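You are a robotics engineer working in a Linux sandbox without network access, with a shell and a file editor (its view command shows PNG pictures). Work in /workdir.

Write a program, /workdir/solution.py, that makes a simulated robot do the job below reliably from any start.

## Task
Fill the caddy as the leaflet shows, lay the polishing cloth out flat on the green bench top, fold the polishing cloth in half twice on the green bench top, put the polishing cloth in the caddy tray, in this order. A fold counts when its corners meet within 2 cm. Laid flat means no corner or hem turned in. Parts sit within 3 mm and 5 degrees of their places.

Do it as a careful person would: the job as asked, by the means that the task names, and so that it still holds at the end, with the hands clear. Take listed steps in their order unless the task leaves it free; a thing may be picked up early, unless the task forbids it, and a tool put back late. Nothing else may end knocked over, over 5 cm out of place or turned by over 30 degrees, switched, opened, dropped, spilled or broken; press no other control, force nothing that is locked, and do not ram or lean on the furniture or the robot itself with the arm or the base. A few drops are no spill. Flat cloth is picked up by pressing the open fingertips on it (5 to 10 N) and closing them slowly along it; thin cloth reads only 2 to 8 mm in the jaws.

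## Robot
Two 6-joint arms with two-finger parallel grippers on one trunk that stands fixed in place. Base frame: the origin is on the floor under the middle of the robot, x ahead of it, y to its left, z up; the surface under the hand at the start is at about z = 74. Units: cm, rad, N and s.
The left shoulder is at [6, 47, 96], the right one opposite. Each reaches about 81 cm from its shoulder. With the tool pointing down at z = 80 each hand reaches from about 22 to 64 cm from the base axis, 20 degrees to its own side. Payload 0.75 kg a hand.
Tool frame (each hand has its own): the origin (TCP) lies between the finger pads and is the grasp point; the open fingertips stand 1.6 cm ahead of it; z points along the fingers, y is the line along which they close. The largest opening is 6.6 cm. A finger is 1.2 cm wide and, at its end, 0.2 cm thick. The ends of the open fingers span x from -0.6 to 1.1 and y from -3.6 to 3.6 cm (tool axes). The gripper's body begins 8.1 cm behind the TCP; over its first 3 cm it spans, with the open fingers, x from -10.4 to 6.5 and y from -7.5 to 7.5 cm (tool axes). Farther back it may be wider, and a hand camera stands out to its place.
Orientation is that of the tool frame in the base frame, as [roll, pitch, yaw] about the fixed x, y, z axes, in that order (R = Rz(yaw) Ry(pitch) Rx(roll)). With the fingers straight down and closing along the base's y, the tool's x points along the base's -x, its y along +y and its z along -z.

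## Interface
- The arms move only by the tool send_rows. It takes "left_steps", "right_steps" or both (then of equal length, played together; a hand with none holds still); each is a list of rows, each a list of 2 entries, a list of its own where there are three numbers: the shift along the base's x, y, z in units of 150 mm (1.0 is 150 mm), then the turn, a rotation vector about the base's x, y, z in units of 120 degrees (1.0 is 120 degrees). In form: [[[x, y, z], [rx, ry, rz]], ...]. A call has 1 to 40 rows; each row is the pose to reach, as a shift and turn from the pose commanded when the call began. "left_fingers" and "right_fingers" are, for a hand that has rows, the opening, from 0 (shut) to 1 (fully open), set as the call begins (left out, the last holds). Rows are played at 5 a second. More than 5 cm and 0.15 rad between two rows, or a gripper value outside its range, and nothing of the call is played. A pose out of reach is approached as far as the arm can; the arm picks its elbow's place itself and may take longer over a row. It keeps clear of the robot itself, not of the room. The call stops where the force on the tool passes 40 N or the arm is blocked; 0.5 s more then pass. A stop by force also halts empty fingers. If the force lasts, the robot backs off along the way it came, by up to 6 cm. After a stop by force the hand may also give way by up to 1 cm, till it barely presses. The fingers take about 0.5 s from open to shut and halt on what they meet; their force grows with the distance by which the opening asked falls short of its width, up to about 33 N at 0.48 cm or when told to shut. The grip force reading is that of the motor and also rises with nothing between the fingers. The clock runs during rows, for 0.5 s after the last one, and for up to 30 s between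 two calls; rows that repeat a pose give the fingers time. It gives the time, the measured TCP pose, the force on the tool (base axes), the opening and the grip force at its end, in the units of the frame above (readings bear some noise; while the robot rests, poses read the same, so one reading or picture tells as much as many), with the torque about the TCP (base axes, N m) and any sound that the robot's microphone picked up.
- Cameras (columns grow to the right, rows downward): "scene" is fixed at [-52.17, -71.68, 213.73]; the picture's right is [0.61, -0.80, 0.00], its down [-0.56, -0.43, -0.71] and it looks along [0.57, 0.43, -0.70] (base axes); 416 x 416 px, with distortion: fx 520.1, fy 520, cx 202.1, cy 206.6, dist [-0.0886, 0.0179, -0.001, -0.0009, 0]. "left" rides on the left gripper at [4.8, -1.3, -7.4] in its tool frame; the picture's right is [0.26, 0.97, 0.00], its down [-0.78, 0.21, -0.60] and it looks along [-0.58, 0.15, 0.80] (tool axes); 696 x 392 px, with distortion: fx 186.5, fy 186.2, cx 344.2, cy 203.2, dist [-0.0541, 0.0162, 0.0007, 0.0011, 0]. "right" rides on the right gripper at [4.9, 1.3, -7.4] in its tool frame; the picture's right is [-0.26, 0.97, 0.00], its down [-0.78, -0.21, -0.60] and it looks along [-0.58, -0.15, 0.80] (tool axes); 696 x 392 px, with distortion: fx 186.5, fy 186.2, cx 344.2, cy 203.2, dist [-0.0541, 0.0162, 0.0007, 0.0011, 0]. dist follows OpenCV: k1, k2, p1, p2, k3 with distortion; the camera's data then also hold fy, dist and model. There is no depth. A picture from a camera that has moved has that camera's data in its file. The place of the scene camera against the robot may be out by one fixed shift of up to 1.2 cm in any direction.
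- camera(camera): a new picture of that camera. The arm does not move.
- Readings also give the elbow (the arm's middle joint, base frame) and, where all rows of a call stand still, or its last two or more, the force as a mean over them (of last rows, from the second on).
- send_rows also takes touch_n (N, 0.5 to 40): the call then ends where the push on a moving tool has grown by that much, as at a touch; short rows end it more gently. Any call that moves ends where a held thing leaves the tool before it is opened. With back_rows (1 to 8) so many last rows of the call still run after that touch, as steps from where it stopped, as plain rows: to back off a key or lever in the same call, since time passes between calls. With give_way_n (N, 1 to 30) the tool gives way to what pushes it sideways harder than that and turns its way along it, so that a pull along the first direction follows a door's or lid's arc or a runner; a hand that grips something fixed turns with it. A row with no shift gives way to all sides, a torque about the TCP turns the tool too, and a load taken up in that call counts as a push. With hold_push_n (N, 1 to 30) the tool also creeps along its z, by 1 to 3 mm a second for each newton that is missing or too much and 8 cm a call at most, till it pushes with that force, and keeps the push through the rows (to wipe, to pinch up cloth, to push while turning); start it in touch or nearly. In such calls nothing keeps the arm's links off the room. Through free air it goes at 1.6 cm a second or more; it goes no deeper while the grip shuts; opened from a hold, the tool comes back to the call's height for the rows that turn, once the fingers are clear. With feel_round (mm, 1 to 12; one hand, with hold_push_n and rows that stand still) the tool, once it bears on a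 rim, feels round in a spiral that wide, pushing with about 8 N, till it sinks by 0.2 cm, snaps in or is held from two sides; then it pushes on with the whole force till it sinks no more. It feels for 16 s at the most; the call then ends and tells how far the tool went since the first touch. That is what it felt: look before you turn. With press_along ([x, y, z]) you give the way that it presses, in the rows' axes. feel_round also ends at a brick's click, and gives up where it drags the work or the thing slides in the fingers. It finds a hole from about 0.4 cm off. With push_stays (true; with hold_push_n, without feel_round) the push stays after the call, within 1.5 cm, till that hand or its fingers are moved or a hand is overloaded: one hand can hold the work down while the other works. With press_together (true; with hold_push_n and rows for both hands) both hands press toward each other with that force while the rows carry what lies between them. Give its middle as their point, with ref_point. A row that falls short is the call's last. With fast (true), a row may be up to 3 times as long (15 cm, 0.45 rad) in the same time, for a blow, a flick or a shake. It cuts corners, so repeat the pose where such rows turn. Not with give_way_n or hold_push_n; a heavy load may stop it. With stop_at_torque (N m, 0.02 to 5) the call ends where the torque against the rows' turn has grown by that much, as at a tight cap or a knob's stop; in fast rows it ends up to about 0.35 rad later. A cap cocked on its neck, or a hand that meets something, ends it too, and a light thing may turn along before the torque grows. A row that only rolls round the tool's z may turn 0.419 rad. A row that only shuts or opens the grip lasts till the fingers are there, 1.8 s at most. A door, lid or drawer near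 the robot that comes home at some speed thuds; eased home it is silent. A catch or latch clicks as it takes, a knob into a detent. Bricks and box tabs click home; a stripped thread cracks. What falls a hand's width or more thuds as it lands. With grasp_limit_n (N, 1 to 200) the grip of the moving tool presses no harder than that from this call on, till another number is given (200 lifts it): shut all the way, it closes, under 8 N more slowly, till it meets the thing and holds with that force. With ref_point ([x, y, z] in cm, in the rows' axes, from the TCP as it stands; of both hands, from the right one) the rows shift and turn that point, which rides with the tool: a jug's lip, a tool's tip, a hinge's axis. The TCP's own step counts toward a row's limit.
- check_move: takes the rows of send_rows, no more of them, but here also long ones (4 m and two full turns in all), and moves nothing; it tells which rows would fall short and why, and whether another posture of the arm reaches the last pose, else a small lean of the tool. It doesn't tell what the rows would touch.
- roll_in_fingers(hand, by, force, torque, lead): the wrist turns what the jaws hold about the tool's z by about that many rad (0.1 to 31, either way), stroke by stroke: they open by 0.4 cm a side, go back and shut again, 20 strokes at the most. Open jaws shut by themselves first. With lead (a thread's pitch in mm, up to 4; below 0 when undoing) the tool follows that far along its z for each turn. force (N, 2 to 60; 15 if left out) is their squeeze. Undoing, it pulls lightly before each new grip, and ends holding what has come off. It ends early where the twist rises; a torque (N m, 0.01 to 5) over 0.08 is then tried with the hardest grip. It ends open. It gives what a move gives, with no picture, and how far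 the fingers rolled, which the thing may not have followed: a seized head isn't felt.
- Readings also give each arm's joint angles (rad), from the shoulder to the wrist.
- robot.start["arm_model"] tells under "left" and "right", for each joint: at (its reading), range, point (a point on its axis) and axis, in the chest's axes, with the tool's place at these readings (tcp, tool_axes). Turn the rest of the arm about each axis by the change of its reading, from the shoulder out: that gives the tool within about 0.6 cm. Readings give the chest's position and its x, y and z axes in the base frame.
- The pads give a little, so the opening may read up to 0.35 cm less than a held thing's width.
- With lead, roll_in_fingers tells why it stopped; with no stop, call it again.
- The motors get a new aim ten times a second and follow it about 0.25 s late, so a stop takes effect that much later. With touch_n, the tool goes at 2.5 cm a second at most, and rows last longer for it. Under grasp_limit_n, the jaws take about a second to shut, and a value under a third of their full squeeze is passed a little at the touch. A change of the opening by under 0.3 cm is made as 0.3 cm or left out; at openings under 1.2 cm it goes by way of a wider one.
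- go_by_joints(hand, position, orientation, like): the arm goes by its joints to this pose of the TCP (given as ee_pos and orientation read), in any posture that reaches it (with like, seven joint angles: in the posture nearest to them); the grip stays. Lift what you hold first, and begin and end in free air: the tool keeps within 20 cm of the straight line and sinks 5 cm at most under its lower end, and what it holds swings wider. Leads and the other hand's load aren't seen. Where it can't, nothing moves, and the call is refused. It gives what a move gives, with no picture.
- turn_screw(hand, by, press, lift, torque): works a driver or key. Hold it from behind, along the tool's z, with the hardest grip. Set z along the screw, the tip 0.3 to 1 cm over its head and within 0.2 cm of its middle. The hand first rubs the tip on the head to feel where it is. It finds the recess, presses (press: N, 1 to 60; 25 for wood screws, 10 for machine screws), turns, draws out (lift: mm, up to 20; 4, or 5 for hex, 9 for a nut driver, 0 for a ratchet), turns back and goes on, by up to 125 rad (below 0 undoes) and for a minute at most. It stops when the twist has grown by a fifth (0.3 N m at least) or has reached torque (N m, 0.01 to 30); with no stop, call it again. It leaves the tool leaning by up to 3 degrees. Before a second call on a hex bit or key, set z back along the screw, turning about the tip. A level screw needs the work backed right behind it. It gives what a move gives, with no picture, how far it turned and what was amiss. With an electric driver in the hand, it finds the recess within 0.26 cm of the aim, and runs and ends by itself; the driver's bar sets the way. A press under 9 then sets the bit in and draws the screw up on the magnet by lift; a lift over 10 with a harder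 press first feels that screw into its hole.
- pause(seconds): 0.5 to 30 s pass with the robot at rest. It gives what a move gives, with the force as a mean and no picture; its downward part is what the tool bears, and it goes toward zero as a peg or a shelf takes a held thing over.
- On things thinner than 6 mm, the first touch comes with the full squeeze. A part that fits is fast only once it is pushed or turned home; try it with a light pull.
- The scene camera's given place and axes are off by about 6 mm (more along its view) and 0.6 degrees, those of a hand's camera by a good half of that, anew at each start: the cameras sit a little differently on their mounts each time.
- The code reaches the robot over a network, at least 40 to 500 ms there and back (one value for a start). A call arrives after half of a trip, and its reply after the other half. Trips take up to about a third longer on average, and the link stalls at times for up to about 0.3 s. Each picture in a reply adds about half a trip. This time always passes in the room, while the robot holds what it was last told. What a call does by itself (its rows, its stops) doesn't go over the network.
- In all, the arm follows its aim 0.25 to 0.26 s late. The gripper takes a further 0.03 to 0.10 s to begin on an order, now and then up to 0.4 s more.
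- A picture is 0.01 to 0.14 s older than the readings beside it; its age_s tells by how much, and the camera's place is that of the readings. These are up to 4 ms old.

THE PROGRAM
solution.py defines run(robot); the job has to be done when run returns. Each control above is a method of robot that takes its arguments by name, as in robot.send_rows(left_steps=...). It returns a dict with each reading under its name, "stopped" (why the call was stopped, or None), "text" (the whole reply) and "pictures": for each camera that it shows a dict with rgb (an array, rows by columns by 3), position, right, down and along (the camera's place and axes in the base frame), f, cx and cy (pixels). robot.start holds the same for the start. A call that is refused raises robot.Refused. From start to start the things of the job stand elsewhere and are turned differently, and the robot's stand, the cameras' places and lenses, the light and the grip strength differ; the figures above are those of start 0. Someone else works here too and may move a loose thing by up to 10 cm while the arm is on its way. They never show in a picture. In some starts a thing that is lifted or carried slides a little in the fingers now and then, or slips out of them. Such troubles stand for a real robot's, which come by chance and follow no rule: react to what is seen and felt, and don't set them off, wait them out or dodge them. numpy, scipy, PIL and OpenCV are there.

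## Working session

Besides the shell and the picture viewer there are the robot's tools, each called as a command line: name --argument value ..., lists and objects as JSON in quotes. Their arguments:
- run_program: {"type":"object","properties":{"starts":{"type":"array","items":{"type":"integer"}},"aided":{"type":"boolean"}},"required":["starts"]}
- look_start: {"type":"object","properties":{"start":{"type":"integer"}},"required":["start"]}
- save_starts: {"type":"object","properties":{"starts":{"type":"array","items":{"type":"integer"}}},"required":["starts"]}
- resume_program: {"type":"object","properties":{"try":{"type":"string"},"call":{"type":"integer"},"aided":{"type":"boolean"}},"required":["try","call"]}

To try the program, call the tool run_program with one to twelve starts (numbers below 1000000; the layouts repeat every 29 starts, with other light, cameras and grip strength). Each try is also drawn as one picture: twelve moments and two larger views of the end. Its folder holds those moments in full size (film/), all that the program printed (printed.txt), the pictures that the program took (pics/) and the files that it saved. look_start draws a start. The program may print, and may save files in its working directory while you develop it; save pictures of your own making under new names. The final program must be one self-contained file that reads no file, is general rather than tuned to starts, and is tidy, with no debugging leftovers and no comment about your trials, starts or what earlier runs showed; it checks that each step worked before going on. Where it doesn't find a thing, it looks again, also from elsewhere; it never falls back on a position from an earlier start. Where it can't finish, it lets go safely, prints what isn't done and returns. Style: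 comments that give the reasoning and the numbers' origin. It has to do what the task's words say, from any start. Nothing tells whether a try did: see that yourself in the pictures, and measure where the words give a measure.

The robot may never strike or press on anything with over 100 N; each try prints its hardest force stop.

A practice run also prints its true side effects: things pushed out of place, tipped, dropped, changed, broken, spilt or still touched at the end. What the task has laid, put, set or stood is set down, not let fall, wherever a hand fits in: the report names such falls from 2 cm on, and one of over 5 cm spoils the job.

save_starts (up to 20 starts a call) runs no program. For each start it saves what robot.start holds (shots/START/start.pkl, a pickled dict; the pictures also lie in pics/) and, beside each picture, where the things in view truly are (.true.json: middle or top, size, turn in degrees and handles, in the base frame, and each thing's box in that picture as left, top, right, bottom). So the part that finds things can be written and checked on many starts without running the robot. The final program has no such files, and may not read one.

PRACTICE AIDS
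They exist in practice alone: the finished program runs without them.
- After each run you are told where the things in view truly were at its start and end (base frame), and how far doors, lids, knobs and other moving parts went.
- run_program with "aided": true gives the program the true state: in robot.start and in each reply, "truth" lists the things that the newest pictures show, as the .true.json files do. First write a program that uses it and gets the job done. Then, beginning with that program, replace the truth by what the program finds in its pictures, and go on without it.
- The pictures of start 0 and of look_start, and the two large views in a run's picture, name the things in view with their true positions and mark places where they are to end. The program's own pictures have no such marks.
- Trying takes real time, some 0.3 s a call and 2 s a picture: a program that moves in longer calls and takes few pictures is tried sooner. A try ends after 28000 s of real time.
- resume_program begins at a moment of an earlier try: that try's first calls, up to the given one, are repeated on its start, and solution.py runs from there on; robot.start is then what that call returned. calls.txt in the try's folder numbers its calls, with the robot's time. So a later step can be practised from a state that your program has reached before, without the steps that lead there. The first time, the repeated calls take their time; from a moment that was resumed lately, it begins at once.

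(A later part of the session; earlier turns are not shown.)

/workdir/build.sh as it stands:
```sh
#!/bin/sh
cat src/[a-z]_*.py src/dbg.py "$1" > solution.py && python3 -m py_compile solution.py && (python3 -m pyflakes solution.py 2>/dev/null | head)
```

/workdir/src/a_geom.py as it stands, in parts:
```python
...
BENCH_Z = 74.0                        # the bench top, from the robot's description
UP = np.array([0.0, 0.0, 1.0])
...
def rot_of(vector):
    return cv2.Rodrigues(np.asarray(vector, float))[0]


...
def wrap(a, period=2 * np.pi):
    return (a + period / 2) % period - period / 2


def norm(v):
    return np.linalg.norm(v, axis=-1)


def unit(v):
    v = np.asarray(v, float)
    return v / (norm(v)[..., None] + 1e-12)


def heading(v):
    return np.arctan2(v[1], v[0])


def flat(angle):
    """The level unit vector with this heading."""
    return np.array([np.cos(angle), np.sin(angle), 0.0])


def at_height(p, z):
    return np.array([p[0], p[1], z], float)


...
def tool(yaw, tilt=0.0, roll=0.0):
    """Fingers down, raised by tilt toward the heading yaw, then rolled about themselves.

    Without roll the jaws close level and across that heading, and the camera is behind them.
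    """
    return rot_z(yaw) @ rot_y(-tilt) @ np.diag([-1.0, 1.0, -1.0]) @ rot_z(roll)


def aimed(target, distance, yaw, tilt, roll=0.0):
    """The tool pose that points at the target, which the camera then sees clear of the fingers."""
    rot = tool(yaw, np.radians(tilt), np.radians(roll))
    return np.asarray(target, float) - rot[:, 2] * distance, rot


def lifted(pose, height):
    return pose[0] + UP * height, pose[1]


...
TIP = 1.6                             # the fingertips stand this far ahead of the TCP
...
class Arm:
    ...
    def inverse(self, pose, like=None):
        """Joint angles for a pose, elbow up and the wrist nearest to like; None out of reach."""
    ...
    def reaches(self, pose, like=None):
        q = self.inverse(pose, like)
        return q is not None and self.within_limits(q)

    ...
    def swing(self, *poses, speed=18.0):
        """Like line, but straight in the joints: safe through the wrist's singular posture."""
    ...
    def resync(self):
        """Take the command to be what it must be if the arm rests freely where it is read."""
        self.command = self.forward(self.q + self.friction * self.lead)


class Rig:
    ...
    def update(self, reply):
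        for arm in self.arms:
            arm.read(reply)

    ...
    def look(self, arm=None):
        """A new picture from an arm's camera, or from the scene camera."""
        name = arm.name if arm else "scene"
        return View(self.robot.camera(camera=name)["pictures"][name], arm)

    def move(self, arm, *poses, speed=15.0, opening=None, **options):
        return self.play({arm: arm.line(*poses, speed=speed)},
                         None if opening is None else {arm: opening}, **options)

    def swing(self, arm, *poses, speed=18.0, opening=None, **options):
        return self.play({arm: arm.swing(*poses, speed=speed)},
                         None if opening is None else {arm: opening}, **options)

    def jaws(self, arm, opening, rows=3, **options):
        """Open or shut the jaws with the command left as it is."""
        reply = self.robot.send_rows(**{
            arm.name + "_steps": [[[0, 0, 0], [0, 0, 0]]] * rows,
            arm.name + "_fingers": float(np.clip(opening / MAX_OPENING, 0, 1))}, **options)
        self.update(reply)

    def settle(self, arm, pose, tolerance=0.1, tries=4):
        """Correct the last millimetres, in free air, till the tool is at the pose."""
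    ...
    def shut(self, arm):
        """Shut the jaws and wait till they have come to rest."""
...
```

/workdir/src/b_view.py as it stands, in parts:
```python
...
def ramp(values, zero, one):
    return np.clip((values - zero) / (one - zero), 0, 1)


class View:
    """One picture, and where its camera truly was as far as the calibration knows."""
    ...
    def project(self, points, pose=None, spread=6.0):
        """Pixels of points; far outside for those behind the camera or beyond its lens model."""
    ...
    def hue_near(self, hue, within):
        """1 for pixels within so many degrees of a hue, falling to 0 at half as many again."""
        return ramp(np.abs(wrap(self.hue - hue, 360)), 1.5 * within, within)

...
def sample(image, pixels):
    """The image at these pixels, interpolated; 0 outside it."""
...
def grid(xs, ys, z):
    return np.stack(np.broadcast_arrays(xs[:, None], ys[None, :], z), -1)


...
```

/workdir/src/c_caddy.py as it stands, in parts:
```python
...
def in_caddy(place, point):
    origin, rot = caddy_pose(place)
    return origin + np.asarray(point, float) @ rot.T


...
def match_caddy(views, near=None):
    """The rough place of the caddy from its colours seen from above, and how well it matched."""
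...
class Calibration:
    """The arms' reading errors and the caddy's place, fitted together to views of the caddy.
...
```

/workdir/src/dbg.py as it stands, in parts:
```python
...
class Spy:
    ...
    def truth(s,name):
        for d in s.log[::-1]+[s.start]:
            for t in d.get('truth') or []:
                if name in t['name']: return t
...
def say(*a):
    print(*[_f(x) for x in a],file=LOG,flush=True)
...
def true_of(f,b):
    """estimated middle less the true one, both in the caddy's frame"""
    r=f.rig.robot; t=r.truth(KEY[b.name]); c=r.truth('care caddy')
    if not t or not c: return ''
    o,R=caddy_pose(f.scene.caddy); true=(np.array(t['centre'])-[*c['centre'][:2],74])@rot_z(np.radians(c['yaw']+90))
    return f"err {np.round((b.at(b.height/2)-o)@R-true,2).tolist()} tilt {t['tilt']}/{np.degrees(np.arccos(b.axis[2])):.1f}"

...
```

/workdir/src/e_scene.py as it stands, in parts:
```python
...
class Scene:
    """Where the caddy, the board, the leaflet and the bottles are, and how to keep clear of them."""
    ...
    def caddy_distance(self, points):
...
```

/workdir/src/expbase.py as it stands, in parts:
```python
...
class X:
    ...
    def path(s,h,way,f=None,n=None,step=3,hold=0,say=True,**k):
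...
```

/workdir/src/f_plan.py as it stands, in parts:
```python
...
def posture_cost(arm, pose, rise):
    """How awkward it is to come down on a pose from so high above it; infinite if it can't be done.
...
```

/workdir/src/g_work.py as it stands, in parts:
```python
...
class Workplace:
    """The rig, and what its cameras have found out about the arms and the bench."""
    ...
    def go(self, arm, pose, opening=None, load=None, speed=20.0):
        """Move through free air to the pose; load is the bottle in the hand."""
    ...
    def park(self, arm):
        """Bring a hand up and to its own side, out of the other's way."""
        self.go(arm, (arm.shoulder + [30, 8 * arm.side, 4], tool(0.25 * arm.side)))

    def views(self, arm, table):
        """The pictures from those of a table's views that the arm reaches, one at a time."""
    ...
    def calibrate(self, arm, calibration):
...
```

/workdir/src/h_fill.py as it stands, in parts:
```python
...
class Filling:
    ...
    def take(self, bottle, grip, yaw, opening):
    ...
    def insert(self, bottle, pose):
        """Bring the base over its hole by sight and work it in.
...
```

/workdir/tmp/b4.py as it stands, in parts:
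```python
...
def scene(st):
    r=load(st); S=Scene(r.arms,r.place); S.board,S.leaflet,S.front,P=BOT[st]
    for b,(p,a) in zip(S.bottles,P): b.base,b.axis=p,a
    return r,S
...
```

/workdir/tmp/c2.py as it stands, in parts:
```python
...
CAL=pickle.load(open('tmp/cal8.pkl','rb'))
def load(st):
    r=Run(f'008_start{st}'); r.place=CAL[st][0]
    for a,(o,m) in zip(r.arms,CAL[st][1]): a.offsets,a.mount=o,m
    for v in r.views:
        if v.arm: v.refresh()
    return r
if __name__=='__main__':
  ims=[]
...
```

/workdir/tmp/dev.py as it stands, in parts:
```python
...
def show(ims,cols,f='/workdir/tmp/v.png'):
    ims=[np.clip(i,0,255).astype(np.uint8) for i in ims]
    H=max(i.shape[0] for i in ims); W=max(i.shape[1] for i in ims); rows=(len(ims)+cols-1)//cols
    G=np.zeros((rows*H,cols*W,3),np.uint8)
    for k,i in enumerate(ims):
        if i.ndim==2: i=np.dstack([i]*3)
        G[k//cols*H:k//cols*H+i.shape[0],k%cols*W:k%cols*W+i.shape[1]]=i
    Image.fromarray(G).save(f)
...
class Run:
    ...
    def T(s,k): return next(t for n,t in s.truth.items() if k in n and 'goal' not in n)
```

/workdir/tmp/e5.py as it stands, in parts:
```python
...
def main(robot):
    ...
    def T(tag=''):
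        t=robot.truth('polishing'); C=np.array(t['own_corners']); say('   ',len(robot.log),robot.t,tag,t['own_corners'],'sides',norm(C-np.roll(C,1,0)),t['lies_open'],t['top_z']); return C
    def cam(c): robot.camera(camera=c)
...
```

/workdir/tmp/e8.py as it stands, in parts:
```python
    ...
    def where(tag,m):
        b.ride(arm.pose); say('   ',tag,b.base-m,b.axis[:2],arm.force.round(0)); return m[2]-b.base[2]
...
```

View /workdir/tmp/v.png

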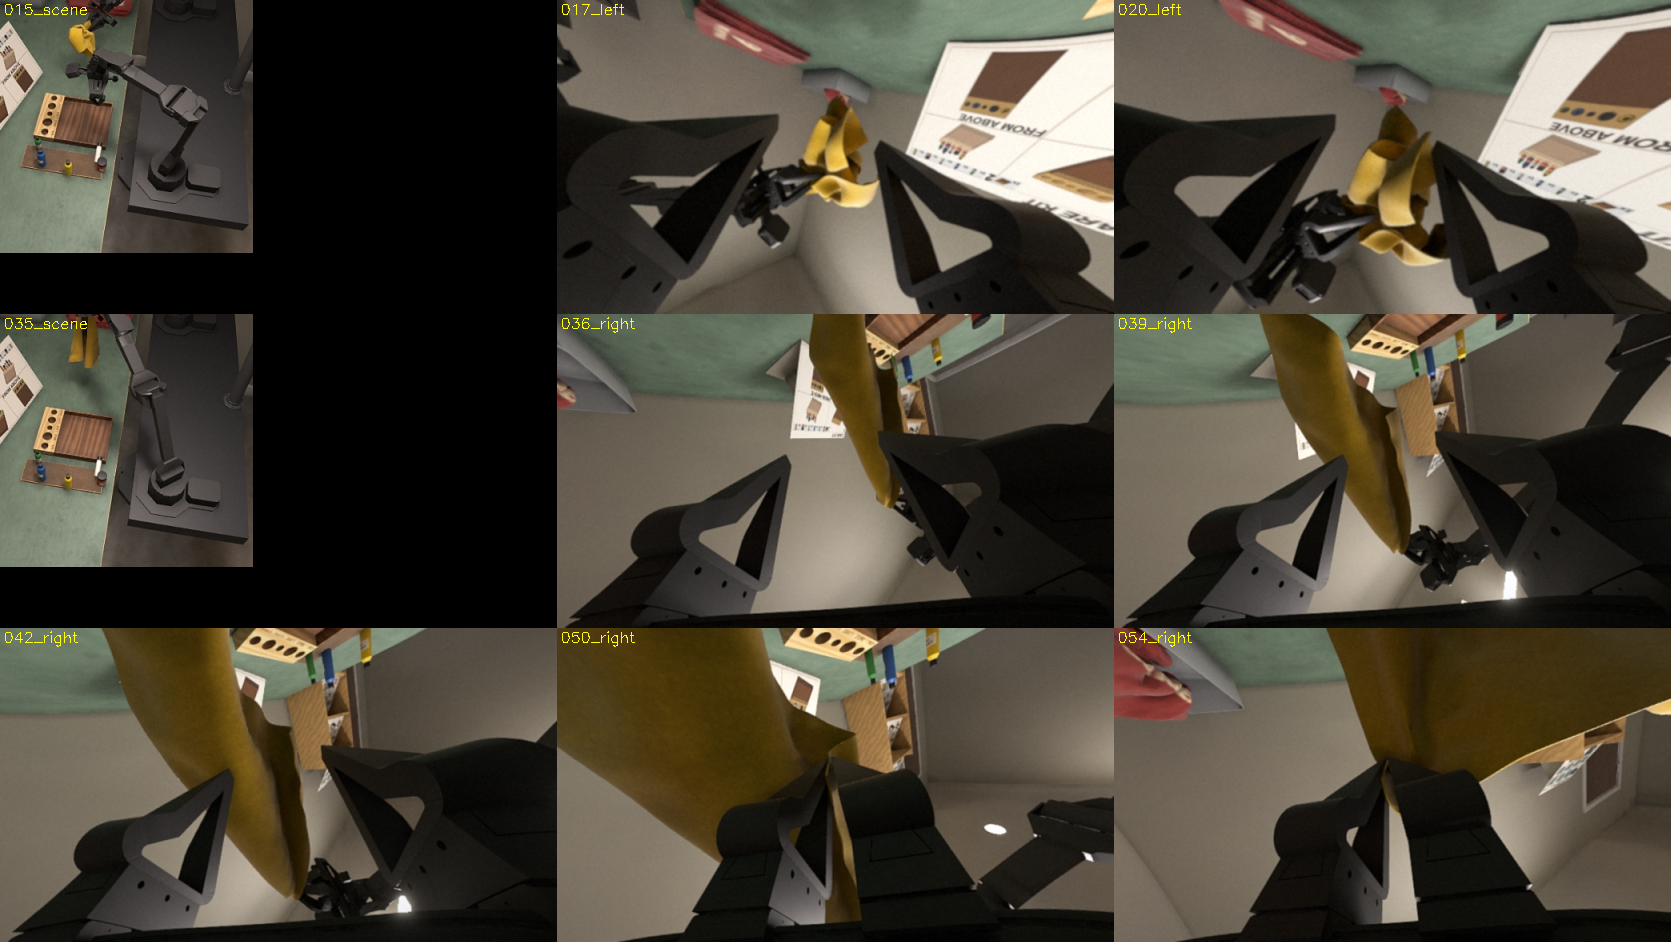

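```bash
cd /workdir && cat > src/i_cloth.py <<'E'


# ---------------------------------------------------------------- seeing the cloth

SIDE = 31.5                           # of the square cloth, as measured in the pictures
CELL = 0.2                            # of the maps of the bench


def yellow(view):
    """How much each pixel looks like the cloth; overexposed, it is paler and greener."""
    bright = ramp(view.val, 220, 250)
    return view.hue_near(45 + 4 * bright, 11 + 4 * bright) * ramp(view.sat + 0.15 * bright, 0.4, 0.6)


class Outline:
    """The cloth's outline on the bench, from one or more views."""

    def __init__(self, views, scene, z=BENCH_Z + 0.1):
        xs, ys = np.arange(12, 90, CELL), scene.caddy[1] + np.arange(-90, 15, CELL)
        cells = grid(xs, ys, z)
        cloth, seen = np.ones(cells.shape[:2], np.float32), np.zeros(cells.shape[:2], bool)
        for view in views:
            colour, free = cv2.split(sample(np.dstack([yellow(view), view.free]).astype(np.float32),
                                            view.project(cells, spread=3.0)))
            # What stands up from the bench hides some of it, but never the same part in all views.
            cloth = np.where(free > 0.99, np.minimum(cloth, colour), cloth)
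            seen |= free > 0.99
        seen &= scene.caddy_distance(cells) > 0.3
        mask = cv2.morphologyEx(((cloth > 0.5) & seen).astype(np.uint8), cv2.MORPH_CLOSE, np.ones((3, 3)))
        contours = cv2.findContours(mask, cv2.RETR_EXTERNAL, cv2.CHAIN_APPROX_NONE)[0]
        contour = max(contours, key=cv2.contourArea, default=np.zeros((1, 1, 2), np.int32))
        self.origin, self.mask = cells[0, 0], cv2.drawContours(0 * mask, [contour], 0, 1, -1)
        self.area = self.mask.sum() * CELL ** 2
        self.middle = cells[self.mask > 0].mean(0)
        rows, columns = contour[:, 0, 1], contour[:, 0, 0]
        hidden = cv2.dilate((~seen).astype(np.uint8), np.ones((5, 5)))[rows, columns]
        # Points 0.25 cm apart, counterclockwise as seen from above.
        points = gaussian_filter1d(cells[rows, columns], 1.0, axis=0, mode="wrap")[::-1]
        way = np.r_[0, np.cumsum(norm(np.diff(points, axis=0)))]
        steps = np.arange(0, way[-1] + 0.01, 0.25)
        self.points = np.array([np.interp(steps, way, column) for column in points.T]).T
        self.hidden = np.interp(steps, way, hidden[::-1]) > 0

    def covers(self, points):
        return sample(self.mask.astype(np.float32), (points - self.origin)[..., 1::-1] / CELL) > 0.5

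    def line(self, first, last):
        """A point and the direction of the line through a run of the outline, and its crookedness."""
        run = np.take(self.points, np.arange(first, last), axis=0, mode="wrap")
        _, spread, axes = np.linalg.svd(run - run.mean(0), full_matrices=False)
        return run.mean(0), axes[0] * np.sign(axes[0] @ (run[-1] - run[0])), spread[1] / np.sqrt(len(run))

    def corners(self):
        """The outline's tips as (doubt, tip, inward direction), the most like a true corner first."""
        before, after = (unit(np.roll(self.points, k, 0) - self.points) for k in (10, -10))
        sharp = (before * after).sum(1) - 2 * (np.cross(after, before)[:, 2] < 0)
        found = []
        while sharp.max() > -0.7:
            i = sharp.argmax()
            sharp[np.arange(i - 10, i + 11) % len(sharp)] = -2
            if np.take(self.hidden, np.arange(i - 6, i + 7), mode="wrap").any():
                continue
            doubt = 0
            for length in (24, 12):   # a true corner has straight edges at a right angle
                (a, u, bend_a), (b, v, bend_b) = self.line(i - length, i - 1), self.line(i + 2, i + length + 1)
                doubt += abs(np.arcsin(np.clip(u @ v, -1, 1))) + 3 * (bend_a + bend_b)
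            tip = a + u * np.cross(b - a, v)[2] / (np.cross(u, v)[2] + 1e-9)
            found.append((doubt, tip if norm(tip - self.points[i]) < 1 else self.points[i], unit(v - u)))
        return sorted(found, key=lambda corner: corner[0])
E
cat tmp/c2.py | head -20; cat > tmp/m1.py <<'E'
import sys; sys.path.insert(0,'tmp')
from c2 import *
def topview(views,O,half=22,sc=8,C=None,mid=None):
    m=O.middle if mid is None else mid; n=int(2*half*sc); a=half-np.arange(n)/sc
    cells=grid(m[0]+a,m[1]+a,74.1); im=np.zeros((n,n,3),np.float32)
    for v in views[::-1]:
        u=v.project(cells); f=sample(v.free,u)>.99; im[f]=sample(v.rgb,u)[f]
    px=lambda p:(int((m[1]+half-p[1])*sc),int((m[0]+half-p[0])*sc))
    for p in O.points[::2]: cv2.circle(im,px(p),0,(0,0,255))
    for k,(d,t,i) in enumerate(O.corners()[:5]):
        cv2.line(im,px(t),px(t+2*i),(255,0,0)); cv2.putText(im,f'{d:.1f}',px(t-1.5*i),0,.4,(0,0,0))
    if C is not None:
        for c in C: cv2.circle(im,px(c),4,(255,0,255) if c[2]<74.4 else (255,255,255))
    return im
if __name__=='__main__':
    ims=[]
    for st in CAL:
        r=load(st); V=[v for v in r.views if v.name=='right'][3:5]; S=Scene(r.arms,r.place); t=time.time(); O=Outline(V,S)
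        cy=r.T('care caddy')['centre'][1]; C=in_caddy(r.place,np.array(r.T('polishing')['own_corners'])-[44.3,cy,74])
        ims.append(topview(V,O,16,10,C)); print(st,round(O.area),round(time.time()-t,2),[(round(d,1),round(norm((C-t)[:,:2]).min(),1)) for d,t,i in O.corners()[:4]])
    show(ims,4)
E
python3 tmp/m1.py | sed 's/np.float64//g'
```

```text
import sys; sys.path.insert(0,'tmp')
from dev import *
CAL=pickle.load(open('tmp/cal8.pkl','rb'))
def load(st):
    r=Run(f'008_start{st}'); r.place=CAL[st][0]
    for a,(o,m) in zip(r.arms,CAL[st][1]): a.offsets,a.mount=o,m
    for v in r.views:
        if v.arm: v.refresh()
    return r
if __name__=='__main__':
  ims=[]
  for st in CAL:
    r=load(st); o=[]
    for a in r.arms:
        V=[v for v in r.views if v.arm is a and v.width<.1]; im=np.max([v.rgb.max(-1) for v in V],0); v=V[0]
        p,R=a.forward(v.q+a.offsets); u=v.project((p+R@[1.0,0,1.6])[None])[0]
        x0,y0=int(u[0])-20,int(u[1])-20; c=im[y0:y0+40,x0:x0+40]; c=cv2.resize(c,None,fx=4,fy=4,interpolation=cv2.INTER_CUBIC)
        d=c<(np.median(c[:20])+np.median(c[-20:,60:100]))/2; ys,xs=np.nonzero(d); top=ys.min(); ap=np.array([xs[ys<top+3].mean(),top])/4-.375+[x0,y0]
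        ray=R.T@v.rays(ap); e=R.T@(v.pose[0]-p); o.append((e+ray*(1.6-e[2])/ray[2])[:2])
        c=np.dstack([c]*3); cv2.drawMarker(c,tuple(((u-[x0,y0]+.375)*4).astype(int)),(255,0,0)); ims.append(c)
58 242 0.1 [((1.8), (6.8)), ((3.3), (3.9))]
61 248 0.08 [((1.7), (6.1)), ((2.9), (6.5))]
62 200 0.08 [((2.0), (3.1)), ((2.9), (6.2))]
65 254 0.07 [((1.7), (7.1)), ((3.5), (4.3)), ((4.2), (6.1)), ((4.7), (2.5))]
66 227 0.07 [((1.9), (9.1)), ((3.3), (2.6)), ((3.3), (4.0))]
67 264 0.07 [((2.1), (5.4)), ((2.6), (6.2)), ((2.7), (3.2)), ((5.1), (2.6))]
68 250 0.07 [((2.0), (8.5)), ((2.2), (5.9))]
72 203 0.07 [((1.3), (5.5)), ((2.2), (6.8)), ((5.1), (2.7))]
74 227 0.07 [((2.2), (4.0)), ((2.6), (6.4))]
76 200 0.07 [((2.8), (5.4)), ((2.9), (6.7)), ((5.4), (2.6))]
79 242 0.07 [((1.8), (7.5)), ((3.2), (7.5))]
81 210 0.08 [((1.8), (6.4)), ((2.8), (3.6)), ((5.0), (3.5)), ((5.2), (2.5))]
```

View /workdir/tmp/v.png

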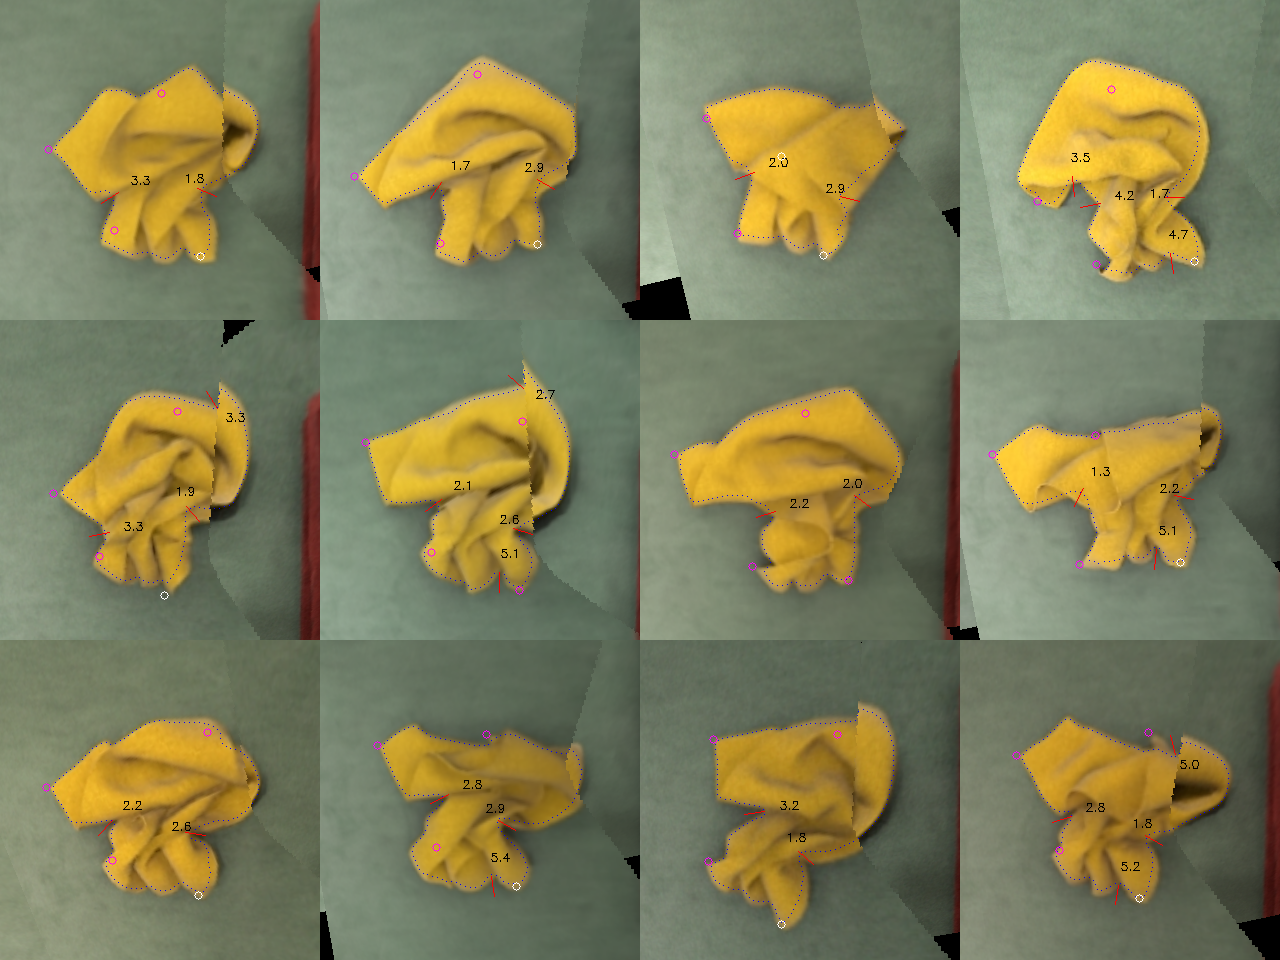

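```bash
cd /workdir && sed -i 's/mode="wrap")\[::-1\]/mode="wrap")/; s/hidden\[::-1\])/hidden)/' src/i_cloth.py && python3 tmp/m1.py | sed 's/np.float64//g' && cat > src/j_hands.py <<'E'


# ---------------------------------------------------------------- handling the cloth

TOUCH_Z = BENCH_Z + 0.1               # of a fingertip that touches the cloth


def on_tips(spot, rot):
    """The tool pose whose fingertips' lowest edge is at the spot."""
    return spot - rot @ [1.1 * (rot[2, 0] < -0.02) - 0.6 * (rot[2, 0] > 0.02), 0, TIP], rot


class Handling:
    """Looking at the cloth, pinching it up and letting it go."""

    def __init__(self, work):
        self.work, self.rig, self.scene = work, work.rig, work.scene
        self.left, self.right = work.left, work.right

    def view_of(self, arm, target, distance=34):
        """A picture with the target in the middle of the part that the fingers leave free."""
        bearing = arm.bearing(target)
        target = at_height(target, BENCH_Z) + flat(bearing) * 0.28 * distance
        for tilt in (5, 15, 25, 35, 45, 55):
            pose = aimed(target, distance, bearing, tilt)
            if arm.reaches(pose):
                break
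        self.work.go(arm, pose, opening=0, speed=24)
        return self.rig.look(arm)

    def survey(self, near):
        """The cloth's outline, from as many views as it takes to see all of it."""
        views = []
        for _ in range(4):
            views.append(self.view_of(self.right, near))
            outline = Outline(views, self.scene)
            if not outline.hidden.any():
                break
            near = outline.points[outline.hidden].mean(0)
        outline.views = views  # say(
        return outline
E
cat > tmp/x.py <<'E'
import os
START=int(os.getcwd().split('start')[-1].split('_')[0]) if 'start' in os.getcwd() else 0
D=np.radians
def quick(robot):
    """calibration only"""
    w=Workplace(robot); pictures=robot.start['pictures']
    views=[View(pictures['scene'])]+[View(pictures[a.name],a) for a in w.rig.arms]; w.park(w.right)
    place,score=match_caddy(views); w.scene=Scene(w.rig.arms,place); c=Calibration(w.rig.arms,place)
    w.calibrate(w.left,c); w.park(w.left); w.calibrate(w.right,c); w.scene.front=24.8
    pickle.dump(([(a.offsets,a.mount) for a in w.rig.arms],w.scene.caddy,None,None,24.8),open('cal.pkl','wb'))
    return w
def corners(w,tag=''):
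    r=w.rig.robot; t=r.truth('polishing'); c=r.truth('care caddy')['centre']
    C=in_caddy(w.scene.caddy,np.array(t['own_corners'])-[c[0],c[1],74]); say('  T',tag,r.n,round(r.t),C.round(1).tolist(),t['lies_open'],t['top_z']); return C,t
Z=[[[0,0,0],[0,0,0]]]
E
cat > tmp/e9.py <<'E'
def main(robot):
    w=quick(robot); H=Handling(w); g=w.rig; R=w.right; cy=w.scene.caddy[1]; k=START//29; res=[]
    up=k%3!=2; push=k%2
    near=np.array([48,cy-53,74.])
    for cycle in range(4):
        O=H.survey(near); C,t=corners(w,'look'); cand=O.corners(); say('cands',O.area,[(d,norm((C-p)[:,:2]).min()) for d,p,i in cand[:5]]); res.append(t['lies_open'])
        pickle.dump((O,C) if 0 else ([v.q for v in O.views],C),open(f'o{cycle}.pkl','wb'))
        if cycle==3: break
        def rot_for(p,i):
            best=None
            for tilt in (0,15,30,45):
                for s in (1,-1):
                    rot=tool(heading(i)+s*np.pi/2,D(tilt)); c=posture_cost(R,on_tips(p+i*2,rot),6)
                    if np.isfinite(c) and (best is None or c+tilt/30<best[0]): best=(c+tilt/30,rot)
            return best
        ok=[(d+rot_for(p,i)[0],p,i) for d,p,i in cand if rot_for(p,i)]
        if not ok: say('none'); break
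        d,p,i=min(ok,key=lambda c:c[0]); rot=rot_for(p,i)[1]; W=4.5; j=norm((C-p)[:,:2]).argmin()
        pose=on_tips(at_height(p+i*(W/2-.2),TOUCH_Z),rot)
        w.go(R,lifted(pose,7),opening=W); g.move(R,lifted(pose,.6),speed=8); g.settle(R,lifted(pose,.6),.25,2)
        if push:
            g.update(robot.send_rows(right_steps=Z*7,hold_push_n=6)); say('pressed',R.pose[0]-pose[0],R.force)
            g.update(robot.send_rows(right_steps=Z*5,hold_push_n=6,right_fingers=0)); R.lead=np.zeros(6); R.resync(); R.goal=R.pose
        else:
            g.move(R,lifted(pose,-.7),speed=3,hold=1,free=False); say('pressed',R.pose[0]-pose[0],R.force)
        g.shut(R); say('shut',R.width,R.grip,R.pose[0]-pose[0])
        g.move(R,lifted(pose,5),speed=8); corners(w,'lifted'); say('w',R.width,R.grip)
        if R.width<.03: say('MISSED'); res.append('miss'); g.jaws(R,3); near=O.middle; continue
        a=np.array([33,cy-51,0.]); dv=flat(D(45)); roll0=heading(rot[:,1])
        def hand(s,h,yaw,lean=0):
            q=at_height(a+dv*s,74+h); B=R.bearing(q)
            for tilt in range(0,70,5):
                rot=rot_of(np.cross(UP,dv)*-D(lean))@rot_of(np.cross(UP,flat(B))*-D(tilt))@tool(yaw)
                if R.reaches((q,rot)) and R.inverse((q,rot))[4]>.3: break
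            return q,rot
        yaw=heading(rot[:,1])-np.pi/2; B=R.bearing(a); yaw=B+wrap(yaw-B)
        g.swing(R,(at_height(pose[0]*.6+a*.4,100),hand(0,47,yaw)[1]) if R.reaches((at_height(pose[0]*.6+a*.4,100),hand(0,47,yaw)[1])) else lifted(pose,12),hand(0,47,yaw),hold=5); g.look()
        C,t=corners(w,'hang'); low=C[C[:,2].argmin()]; off=(low-R.pose[0])*[1,1,0]; say('off',off,'j',j,norm(C[j]-R.pose[0]))
        turn=wrap(heading(dv if up else -dv)-heading(off)); ys=[y for y in (yaw+turn,yaw+turn-2*np.pi*np.sign(turn)) if abs(y-B)<2.7]
        y2=ys[0] if ys else B+np.clip(yaw+turn-B,-2.7,2.7)
        g.swing(R,*[hand(0,47,y) for y in np.linspace(yaw,y2,4)[1:]],hold=8); C,t=corners(w,'turned'); low=C[C[:,2].argmin()]; L=R.pose[0][2]-low[2]
        say('off',(low-R.pose[0]),np.degrees(wrap(heading(low-R.pose[0])-heading(dv))))
        s=g.swing(R,hand(-3,L+.5,y2),hand(8,L-5,y2),hand(20,L*.55,y2),hand(32,L*.25,y2),hand(40,4,y2),hand(42,2.3,y2),speed=14); corners(w,'laid'); say(s)
        g.jaws(R,4); g.move(R,(R.goal[0]+UP*8,R.goal[1]),speed=12); near=a+dv*20
    print('up' if up else 'down',push,res)
E
cat tmp/x.py tmp/e9.py > tmp/e.py; ./build.sh tmp/e.py; python3 -c "
for l,k in zip([0,1,2,3,5,8,10,11,13,18,21,23],range(4,16)): print(l+29*k,end=', ')"; python3 - <<'E'
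import json,glob
for s in range(29):
    for f in glob.glob(f'/workdir/shots/{s}/pics/*scene.true.json'):
        for t in json.load(open(f))['things']:
            if t['name']=='care caddy' and round(t['centre'][1])!=19: print(s,t['centre'][1],end='; ')
E
```

```text
58 242 0.08 [((0.8), (0.5)), ((1.8), (4.1)), ((2.0), (1.6)), ((2.0), (0.8))]
61 248 0.07 [((1.4), (1.5)), ((1.7), (0.8)), ((2.1), (0.3)), ((2.2), (0.4))]
62 200 0.07 [((0.9), (1.1)), ((1.2), (0.1)), ((1.9), (12.7)), ((3.1), (1.3))]
65 254 0.06 [((1.9), (3.0)), ((2.6), (1.6)), ((2.9), (0.6)), ((3.9), (1.5))]
66 227 0.07 [((0.8), (0.7)), ((2.0), (1.4)), ((2.8), (11.0)), ((3.5), (0.7))]
67 264 0.07 [((0.6), (0.2)), ((1.5), (1.3)), ((1.7), (6.3)), ((2.5), (4.9))]
68 250 0.07 [((1.1), (5.2)), ((1.6), (5.2)), ((1.9), (0.2)), ((1.9), (0.6))]
72 203 0.07 [((1.3), (0.3)), ((1.3), (6.1)), ((2.1), (12.4)), ((2.1), (0.6))]
74 227 0.07 [((1.5), (0.4)), ((2.0), (1.6)), ((2.6), (1.1)), ((2.9), (0.9))]
76 200 0.06 [((1.7), (3.1)), ((2.2), (9.2)), ((2.4), (0.3)), ((2.9), (3.9))]
79 242 0.06 [((0.7), (0.1)), ((1.9), (5.8)), ((2.0), (1.4)), ((2.2), (4.5))]
81 210 0.06 [((0.8), (0.4)), ((1.4), (6.2)), ((2.5), (0.6)), ((2.5), (2.7))]
116, 146, 176, 206, 237, 269, 300, 330, 361, 395, 427, 458, 1 29.0; 4 24.0; 9 29.0; 10 14.0; 16 29.0; 20 14.0; 27 14.0; 
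```

run_program --starts '[116,147,177,208,238,268,298,330,361]' --aided true

```text
start 116: the program ran to its end; ended at 224 s after 90 calls; force stops 1, the hardest at 51 N; side effects: none; picture: runs/012_start116/film.png
truly, at the start (base frame, cm): lemon oil bottle middle [49.4, 45.2, 78.7], turned -179.0 degrees; paste wax jar middle [52.0, 36.8, 78.2], turned -92.0 degrees; nut lubricant stick middle [57.6, 35.3, 79.2], turned -158.0 degrees; lacquer gloss bottle middle [59.7, 42.1, 80.7], turned -89.0 degrees; string cleaner bottle middle [32.9, 48.2, 75.2], turned 2.0 degrees; polishing cloth middle [46.2, -36.1, 75.9], its own corners [[39.7, -31.5, 74.1], [37.3, -40.2, 75.9], [53.5, -36.1, 74.1], [47.8, -24.8, 74.1]], 24% lying open; green bench top top [64.8, -1.5, 74.0], turned 90.0 degrees; caddy tray top [40.3, 19.0, 74.6], turned -90.0 degrees; brown work board middle [45.3, 38.5, 74.6], turned -90.0 degrees; care caddy middle [44.3, 19.0, 75.6], turned -90.0 degrees; caddy leaflet middle [79.3, 19.3, 87.3], turned -97.0 degrees
truly, at the end (base frame, cm): lemon oil bottle middle [49.4, 45.2, 78.7], turned -179.0 degrees; paste wax jar middle [52.0, 36.8, 78.2], turned -92.0 degrees; nut lubricant stick middle [57.6, 35.3, 79.2], turned -158.0 degrees; lacquer gloss bottle middle [59.7, 42.1, 80.7], turned -89.0 degrees; string cleaner bottle middle [32.9, 48.2, 75.2], turned 2.0 degrees; polishing cloth middle [55.1, -12.8, 74.8], its own corners [[54.4, -8.6, 74.1], [41.3, -28.5, 74.1], [52.2, -20.2, 76.6], [64.5, 0.9, 75.6]], 50% lying open; green bench top top [64.8, -1.5, 74.0], turned 90.0 degrees; caddy tray top [40.3, 19.0, 74.6], turned -90.0 degrees; brown work board middle [45.3, 38.5, 74.6], turned -90.0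 degrees
up 0 [0.24, 0.61, 0.44, 0.5]

start 147: the program ran to its end; ended at 230 s after 103 calls; force stops 2, the hardest at 40 N; side effects: none; picture: runs/012_start147/film.png
truly, at the start (base frame, cm): lemon oil bottle middle [52.3, 42.7, 79.9], turned -121.0 degrees; paste wax jar middle [31.7, 42.3, 78.2], turned -119.0 degrees; nut lubricant stick middle [61.7, 42.2, 78.0], turned 82.0 degrees; lacquer gloss bottle middle [56.8, 35.3, 80.7], turned -30.0 degrees; string cleaner bottle middle [46.1, 39.6, 79.7], turned 16.0 degrees; polishing cloth middle [46.0, -33.5, 76.1], its own corners [[41.5, -28.0, 74.1], [36.7, -35.5, 75.7], [53.8, -36.6, 74.1], [52.7, -22.2, 74.1]], 23% lying open; green bench top top [64.8, -1.5, 74.0], turned 90.0 degrees; caddy tray top [40.3, 19.0, 74.6], turned -90.0 degrees; care caddy middle [44.3, 19.0, 75.6], turned -90.0 degrees
truly, at the end (base frame, cm): lemon oil bottle middle [52.3, 42.7, 79.9], turned -121.0 degrees; paste wax jar middle [31.7, 42.3, 78.2], turned -119.0 degrees; nut lubricant stick middle [61.7, 42.2, 78.0], turned 82.0 degrees; lacquer gloss bottle middle [56.8, 35.3, 80.7], turned -30.0 degrees; string cleaner bottle middle [46.1, 39.6, 79.7], turned 16.0 degrees; polishing cloth middle [51.3, -13.5, 74.9], its own corners [[52.1, -15.5, 74.1], [36.7, -27.0, 75.0], [48.9, -17.5, 74.1], [66.2, -0.8, 74.6]], 56% lying open; green bench top top [64.8, -1.5, 74.0], turned 90.0 degrees; caddy tray top [40.3, 19.0, 74.6], turned -90.0 degrees; brown work board middle [44.2, 38.5, 74.6], turned -90.0 degrees
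down 1 [0.23, 0.62, 0.59, 0.56]

start 177: the program ran to its end; ended at 192 s after 81 calls; force stops 1, the hardest at 49 N; side effects: none; picture: runs/012_start177/film.png
truly, at the start (base frame, cm): lemon oil bottle middle [52.8, 34.0, 79.9], turned 15.0 degrees; paste wax jar middle [27.8, 47.7, 75.9], turned 2.0 degrees; nut lubricant stick middle [45.3, 44.1, 78.0], turned 90.0 degrees; lacquer gloss bottle middle [38.8, 42.2, 80.7], turned 62.0 degrees; string cleaner bottle middle [61.7, 28.8, 75.2], turned 2.0 degrees; polishing cloth middle [50.5, -34.6, 75.9], its own corners [[43.2, -30.9, 74.1], [43.2, -40.6, 74.8], [60.1, -34.5, 74.1], [49.8, -22.3, 74.1]], 25% lying open; green bench top top [64.8, -1.5, 74.0], turned 90.0 degrees; caddy tray top [40.3, 19.0, 74.6], turned -90.0 degrees; care caddy middle [44.3, 19.0, 75.6], turned -90.0 degrees; brown work board middle [46.8, 38.0, 74.6], turned -89.0 degrees; caddy leaflet middle [76.8, 11.1, 87.3], turned -85.0 degrees
truly, at the end (base frame, cm): lemon oil bottle middle [52.8, 34.0, 79.9], turned 15.0 degrees; paste wax jar middle [27.8, 47.7, 75.9], turned 2.0 degrees; nut lubricant stick middle [45.3, 44.1, 78.0], turned 90.0 degrees; lacquer gloss bottle middle [38.8, 42.2, 80.7], turned 62.0 degrees; string cleaner bottle middle [61.7, 28.8, 75.2], turned 2.0 degrees; polishing cloth middle [56.5, -12.2, 74.8], its own corners [[54.8, -23.2, 74.1], [45.8, -27.7, 74.1], [48.4, -7.9, 74.6], [60.2, -0.9, 75.7]], 55% lying open; green bench top top [64.8, -1.5, 74.0], turned 90.0 degrees; caddy tray top [40.3, 19.0, 74.6], turned -90.0 degrees; brown work board middle [46.8, 38.0, 74.6], turned -89.0 degrees
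up 0 [0.25, 0.34, 0.36, 0.55]

start 208: the program ran to its end; ended at 196 s after 83 calls; force stops 0; side effects: none; picture: runs/012_start208/film.png
truly, at the start (base frame, cm): lemon oil bottle middle [52.3, 43.2, 79.9], turned -158.0 degrees; paste wax jar middle [46.1, 48.8, 75.9], turned 0.0 degrees; nut lubricant stick middle [58.7, 35.5, 79.2], turned 179.0 degrees; lacquer gloss bottle middle [37.2, 33.8, 80.7], turned -166.0 degrees; string cleaner bottle middle [28.1, 36.2, 78.5], turned 79.0 degrees; polishing cloth middle [45.0, -30.5, 75.9], its own corners [[38.5, -26.4, 74.1], [36.2, -35.4, 75.9], [53.7, -29.9, 74.1], [45.9, -20.5, 74.3]], 23% lying open; green bench top top [64.8, -1.5, 74.0], turned 90.0 degrees; caddy tray top [40.3, 19.0, 74.6], turned -90.0 degrees; care caddy middle [44.3, 19.0, 75.6], turned -90.0 degrees; brown work board middle [45.3, 38.5, 74.6], turned -90.0 degrees
truly, at the end (base frame, cm): lemon oil bottle middle [52.3, 43.2, 79.9], turned -158.0 degrees; paste wax jar middle [46.1, 48.8, 75.9], turned 0.0 degrees; nut lubricant stick middle [58.7, 35.5, 79.2], turned 179.0 degrees; lacquer gloss bottle middle [37.2, 33.8, 80.7], turned -166.0 degrees; string cleaner bottle middle [28.1, 36.2, 78.5], turned 79.0 degrees; polishing cloth middle [53.9, -11.4, 74.6], its own corners [[36.3, -19.7, 75.5], [54.7, -24.1, 74.1], [60.0, 3.3, 74.1], [46.3, -3.1, 74.4]], 49% lying open; green bench top top [64.8, -1.5, 74.0], turned 90.0 degrees; caddy tray top [40.3, 19.0, 74.6], turned -90.0 degrees; brown work board middle [45.3, 38.5, 74.6], turned -90.0 degrees
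up 1 [0.23, 0.35, 0.41, 0.49]

start 238: the program ran to its end; ended at 205 s after 83 calls; force stops 3, the hardest at 53 N; side effects: none; picture: runs/012_start238/film.png
truly, at the start (base frame, cm): lemon oil bottle middle [37.5, 34.1, 79.9], turned 27.0 degrees; paste wax jar middle [53.5, 33.6, 78.2], turned 101.0 degrees; nut lubricant stick middle [62.3, 32.7, 78.0], turned -40.0 degrees; lacquer gloss bottle middle [58.7, 39.6, 80.7], turned -139.0 degrees; string cleaner bottle middle [40.9, 41.7, 79.7], turned 80.0 degrees; polishing cloth middle [45.3, -33.8, 76.0], its own corners [[38.0, -29.2, 74.1], [38.0, -39.3, 74.3], [54.6, -35.7, 74.1], [45.6, -21.9, 74.5]], 23% lying open; green bench top top [64.8, -1.5, 74.0], turned 90.0 degrees; caddy tray top [40.3, 19.0, 74.6], turned -90.0 degrees; care caddy middle [44.3, 19.0, 75.6], turned -90.0 degrees; brown work board middle [45.3, 38.5, 74.6], turned -90.0 degrees; caddy leaflet middle [79.2, 21.2, 87.3], turned -88.0 degrees
truly, at the end (base frame, cm): lemon oil bottle middle [37.5, 34.1, 79.9], turned 27.0 degrees; paste wax jar middle [53.5, 33.6, 78.2], turned 101.0 degrees; nut lubricant stick middle [62.3, 32.7, 78.0], turned -40.0 degrees; lacquer gloss bottle middle [58.7, 39.6, 80.7], turned -139.0 degrees; string cleaner bottle middle [40.9, 41.7, 79.7], turned 80.0 degrees; polishing cloth middle [59.4, -16.8, 76.3], its own corners [[57.4, -26.0, 74.1], [61.9, -22.7, 77.0], [64.2, -5.1, 75.5], [58.1, -20.9, 74.2]], 23% lying open; green bench top top [64.8, -1.5, 74.0], turned 90.0 degrees; caddy tray top [40.3, 19.0, 74.6], turned -90.0 degrees; brown work board middle [45.3, 38.5, 74.6], turned -90.0 degrees
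down 0 [0.23, 0.5, 0.67, 0.23]

start 268: the program ran to its end; ended at 185 s after 84 calls; force stops 1, the hardest at 40 N; side effects: none; picture: runs/012_start268/film.png
truly, at the start (base frame, cm): lemon oil bottle middle [59.8, 38.3, 79.9], turned 170.0 degrees; paste wax jar middle [30.1, 39.0, 78.2], turned -13.0 degrees; nut lubricant stick middle [55.8, 48.2, 75.0], turned 0.0 degrees; lacquer gloss bottle middle [30.7, 51.7, 75.6], turned 180.0 degrees; string cleaner bottle middle [49.4, 39.2, 79.7], turned 95.0 degrees; polishing cloth middle [45.9, -29.5, 75.8], its own corners [[37.4, -26.8, 74.1], [37.5, -36.6, 75.2], [54.8, -28.5, 74.1], [43.7, -21.0, 74.1]], 26% lying open; green bench top top [64.8, -1.5, 74.0], turned 90.0 degrees; caddy tray top [40.3, 19.0, 74.6], turned -90.0 degrees; brown work board middle [45.3, 38.5, 74.6], turned -90.0 degrees; care caddy middle [44.3, 19.0, 75.6], turned -90.0 degrees; caddy leaflet middle [76.7, 25.7, 87.3], turned -86.0 degrees
truly, at the end (base frame, cm): lemon oil bottle middle [59.8, 38.3, 79.9], turned 170.0 degrees; paste wax jar middle [30.1, 39.0, 78.2], turned -13.0 degrees; nut lubricant stick middle [55.8, 48.2, 75.0], turned 0.0 degrees; lacquer gloss bottle middle [30.7, 51.7, 75.6], turned 180.0 degrees; string cleaner bottle middle [49.4, 39.2, 79.7], turned 95.0 degrees; polishing cloth middle [52.6, -16.4, 74.6], its own corners [[36.4, -6.8, 74.1], [65.4, -1.3, 74.1], [51.1, -17.9, 74.1], [42.9, -34.7, 74.1]], 72% lying open; green bench top top [64.8, -1.5, 74.0], turned 90.0 degrees; caddy tray top [40.3, 19.0, 74.6], turned -90.0 degrees; brown work board middle [45.3, 38.5, 74.6], turned -90.0 degrees
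up 1 [0.26, 0.5, 0.7, 'miss', 0.72]

start 298: the program ran to its end; ended at 177 s after 81 calls; force stops 1, the hardest at 40 N; side effects: none; picture: runs/012_start298/film.png
truly, at the start (base frame, cm): lemon oil bottle middle [37.1, 48.7, 75.4], turned -179.0 degrees; paste wax jar middle [31.6, 40.5, 78.2], turned 97.0 degrees; nut lubricant stick middle [42.5, 39.6, 79.2], turned -93.0 degrees; lacquer gloss bottle middle [37.7, 36.8, 80.7], turned -176.0 degrees; string cleaner bottle middle [54.6, 33.7, 77.2], turned 5.0 degrees; polishing cloth middle [52.8, -35.8, 76.0], its own corners [[47.1, -30.6, 74.1], [43.2, -37.1, 75.1], [61.6, -38.5, 74.1], [53.5, -26.1, 74.1]], 22% lying open; green bench top top [64.8, -1.5, 74.0], turned 90.0 degrees; caddy tray top [40.3, 19.0, 74.6], turned -90.0 degrees; care caddy middle [44.3, 19.0, 75.6], turned -90.0 degrees; brown work board middle [45.5, 38.4, 74.6], turned -90.0 degrees
truly, at the end (base frame, cm): lemon oil bottle middle [37.1, 48.7, 75.4], turned -179.0 degrees; paste wax jar middle [31.6, 40.5, 78.2], turned 97.0 degrees; nut lubricant stick middle [42.5, 39.6, 79.2], turned -93.0 degrees; lacquer gloss bottle middle [37.7, 36.8, 80.7], turned -176.0 degrees; string cleaner bottle middle [54.6, 33.7, 77.2], turned 5.0 degrees; polishing cloth middle [52.0, -9.1, 74.5], its own corners [[67.4, -5.3, 74.4], [39.1, -10.9, 74.7], [43.6, -26.3, 74.4], [55.0, -11.1, 76.5]], 48% lying open; green bench top top [64.8, -1.5, 74.0], turned 90.0 degrees; caddy tray top [40.3, 19.0, 74.6], turned -90.0 degrees; brown work board middle [45.5, 38.4, 74.6], turned -90.0 degrees
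up 0 [0.22, 0.52, 0.56, 0.48]

start 330: the program ran to its end; ended at 210 s after 92 calls; force stops 1, the hardest at 40 N; side effects: none; picture: runs/012_start330/film.png
truly, at the start (base frame, cm): lemon oil bottle middle [56.6, 36.3, 79.9], turned -13.0 degrees; paste wax jar middle [31.7, 45.9, 75.9], turned -179.0 degrees; nut lubricant stick middle [62.0, 33.2, 78.0], turned -144.0 degrees; lacquer gloss bottle middle [31.0, 36.0, 80.7], turned -146.0 degrees; string cleaner bottle middle [47.9, 47.3, 75.2], turned -4.0 degrees; polishing cloth middle [46.0, -33.7, 75.8], its own corners [[37.7, -31.4, 74.1], [38.5, -41.0, 75.0], [53.7, -32.0, 74.1], [46.3, -23.8, 75.5]], 29% lying open; green bench top top [64.8, -1.5, 74.0], turned 90.0 degrees; caddy tray top [40.3, 19.0, 74.6], turned -90.0 degrees; care caddy middle [44.3, 19.0, 75.6], turned -90.0 degrees
truly, at the end (base frame, cm): lemon oil bottle middle [56.6, 36.3, 79.9], turned -13.0 degrees; paste wax jar middle [31.7, 45.9, 75.9], turned -179.0 degrees; lacquer gloss bottle middle [31.0, 36.0, 80.7], turned -146.0 degrees; string cleaner bottle middle [47.9, 47.3, 75.2], turned -4.0 degrees; polishing cloth middle [51.4, -13.8, 75.1], its own corners [[47.8, -16.8, 76.5], [63.7, 1.4, 74.1], [54.7, -18.2, 74.9], [34.6, -25.8, 74.1]], 51% lying open; green bench top top [64.8, -1.5, 74.0], turned 90.0 degrees; caddy tray top [40.3, 19.0, 74.6], turned -90.0 degrees; brown work board middle [44.4, 37.4, 74.6], turned -87.0 degrees
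down 1 [0.29, 0.33, 0.51, 0.51]

start 361: the program ran to its end; ended at 186 s after 83 calls; force stops 0; side effects: none; picture: runs/012_start361/film.png
truly, at the start (base frame, cm): lemon oil bottle middle [48.0, 39.3, 79.9], turned -90.0 degrees; paste wax jar middle [34.6, 37.2, 78.2], turned -19.0 degrees; nut lubricant stick middle [47.2, 44.7, 78.0], turned 53.0 degrees; lacquer gloss bottle middle [34.1, 51.1, 75.6], turned 1.0 degrees; string cleaner bottle middle [40.5, 43.0, 79.7], turned 133.0 degrees; polishing cloth middle [51.3, -33.2, 76.0], its own corners [[46.4, -28.1, 74.1], [41.3, -35.4, 75.0], [59.1, -36.2, 74.1], [55.9, -23.6, 74.1]], 25% lying open; green bench top top [64.8, -1.5, 74.0], turned 90.0 degrees; caddy tray top [40.3, 19.0, 74.6], turned -90.0 degrees; care caddy middle [44.3, 19.0, 75.6], turned -90.0 degrees; brown work board middle [45.3, 38.5, 74.6], turned -90.0 degrees
truly, at the end (base frame, cm): lemon oil bottle middle [48.0, 39.3, 79.9], turned -90.0 degrees; paste wax jar middle [34.6, 37.2, 78.2], turned -19.0 degrees; nut lubricant stick middle [47.2, 44.7, 78.0], turned 53.0 degrees; lacquer gloss bottle middle [34.1, 51.1, 75.6], turned 1.0 degrees; string cleaner bottle middle [40.5, 43.0, 79.7], turned 133.0 degrees; polishing cloth middle [55.3, -11.3, 74.6], its own corners [[39.9, -23.2, 74.1], [44.6, -18.6, 74.3], [62.2, 6.7, 75.0], [55.6, -15.3, 75.9]], 44% lying open; green bench top top [64.8, -1.5, 74.0], turned 90.0 degrees; caddy tray top [40.3, 19.0, 74.6], turned -90.0 degrees; brown work board middle [45.3, 38.5, 74.6], turned -90.0 degrees
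up 0 [0.25, 0.45, 0.39, 0.44]
```

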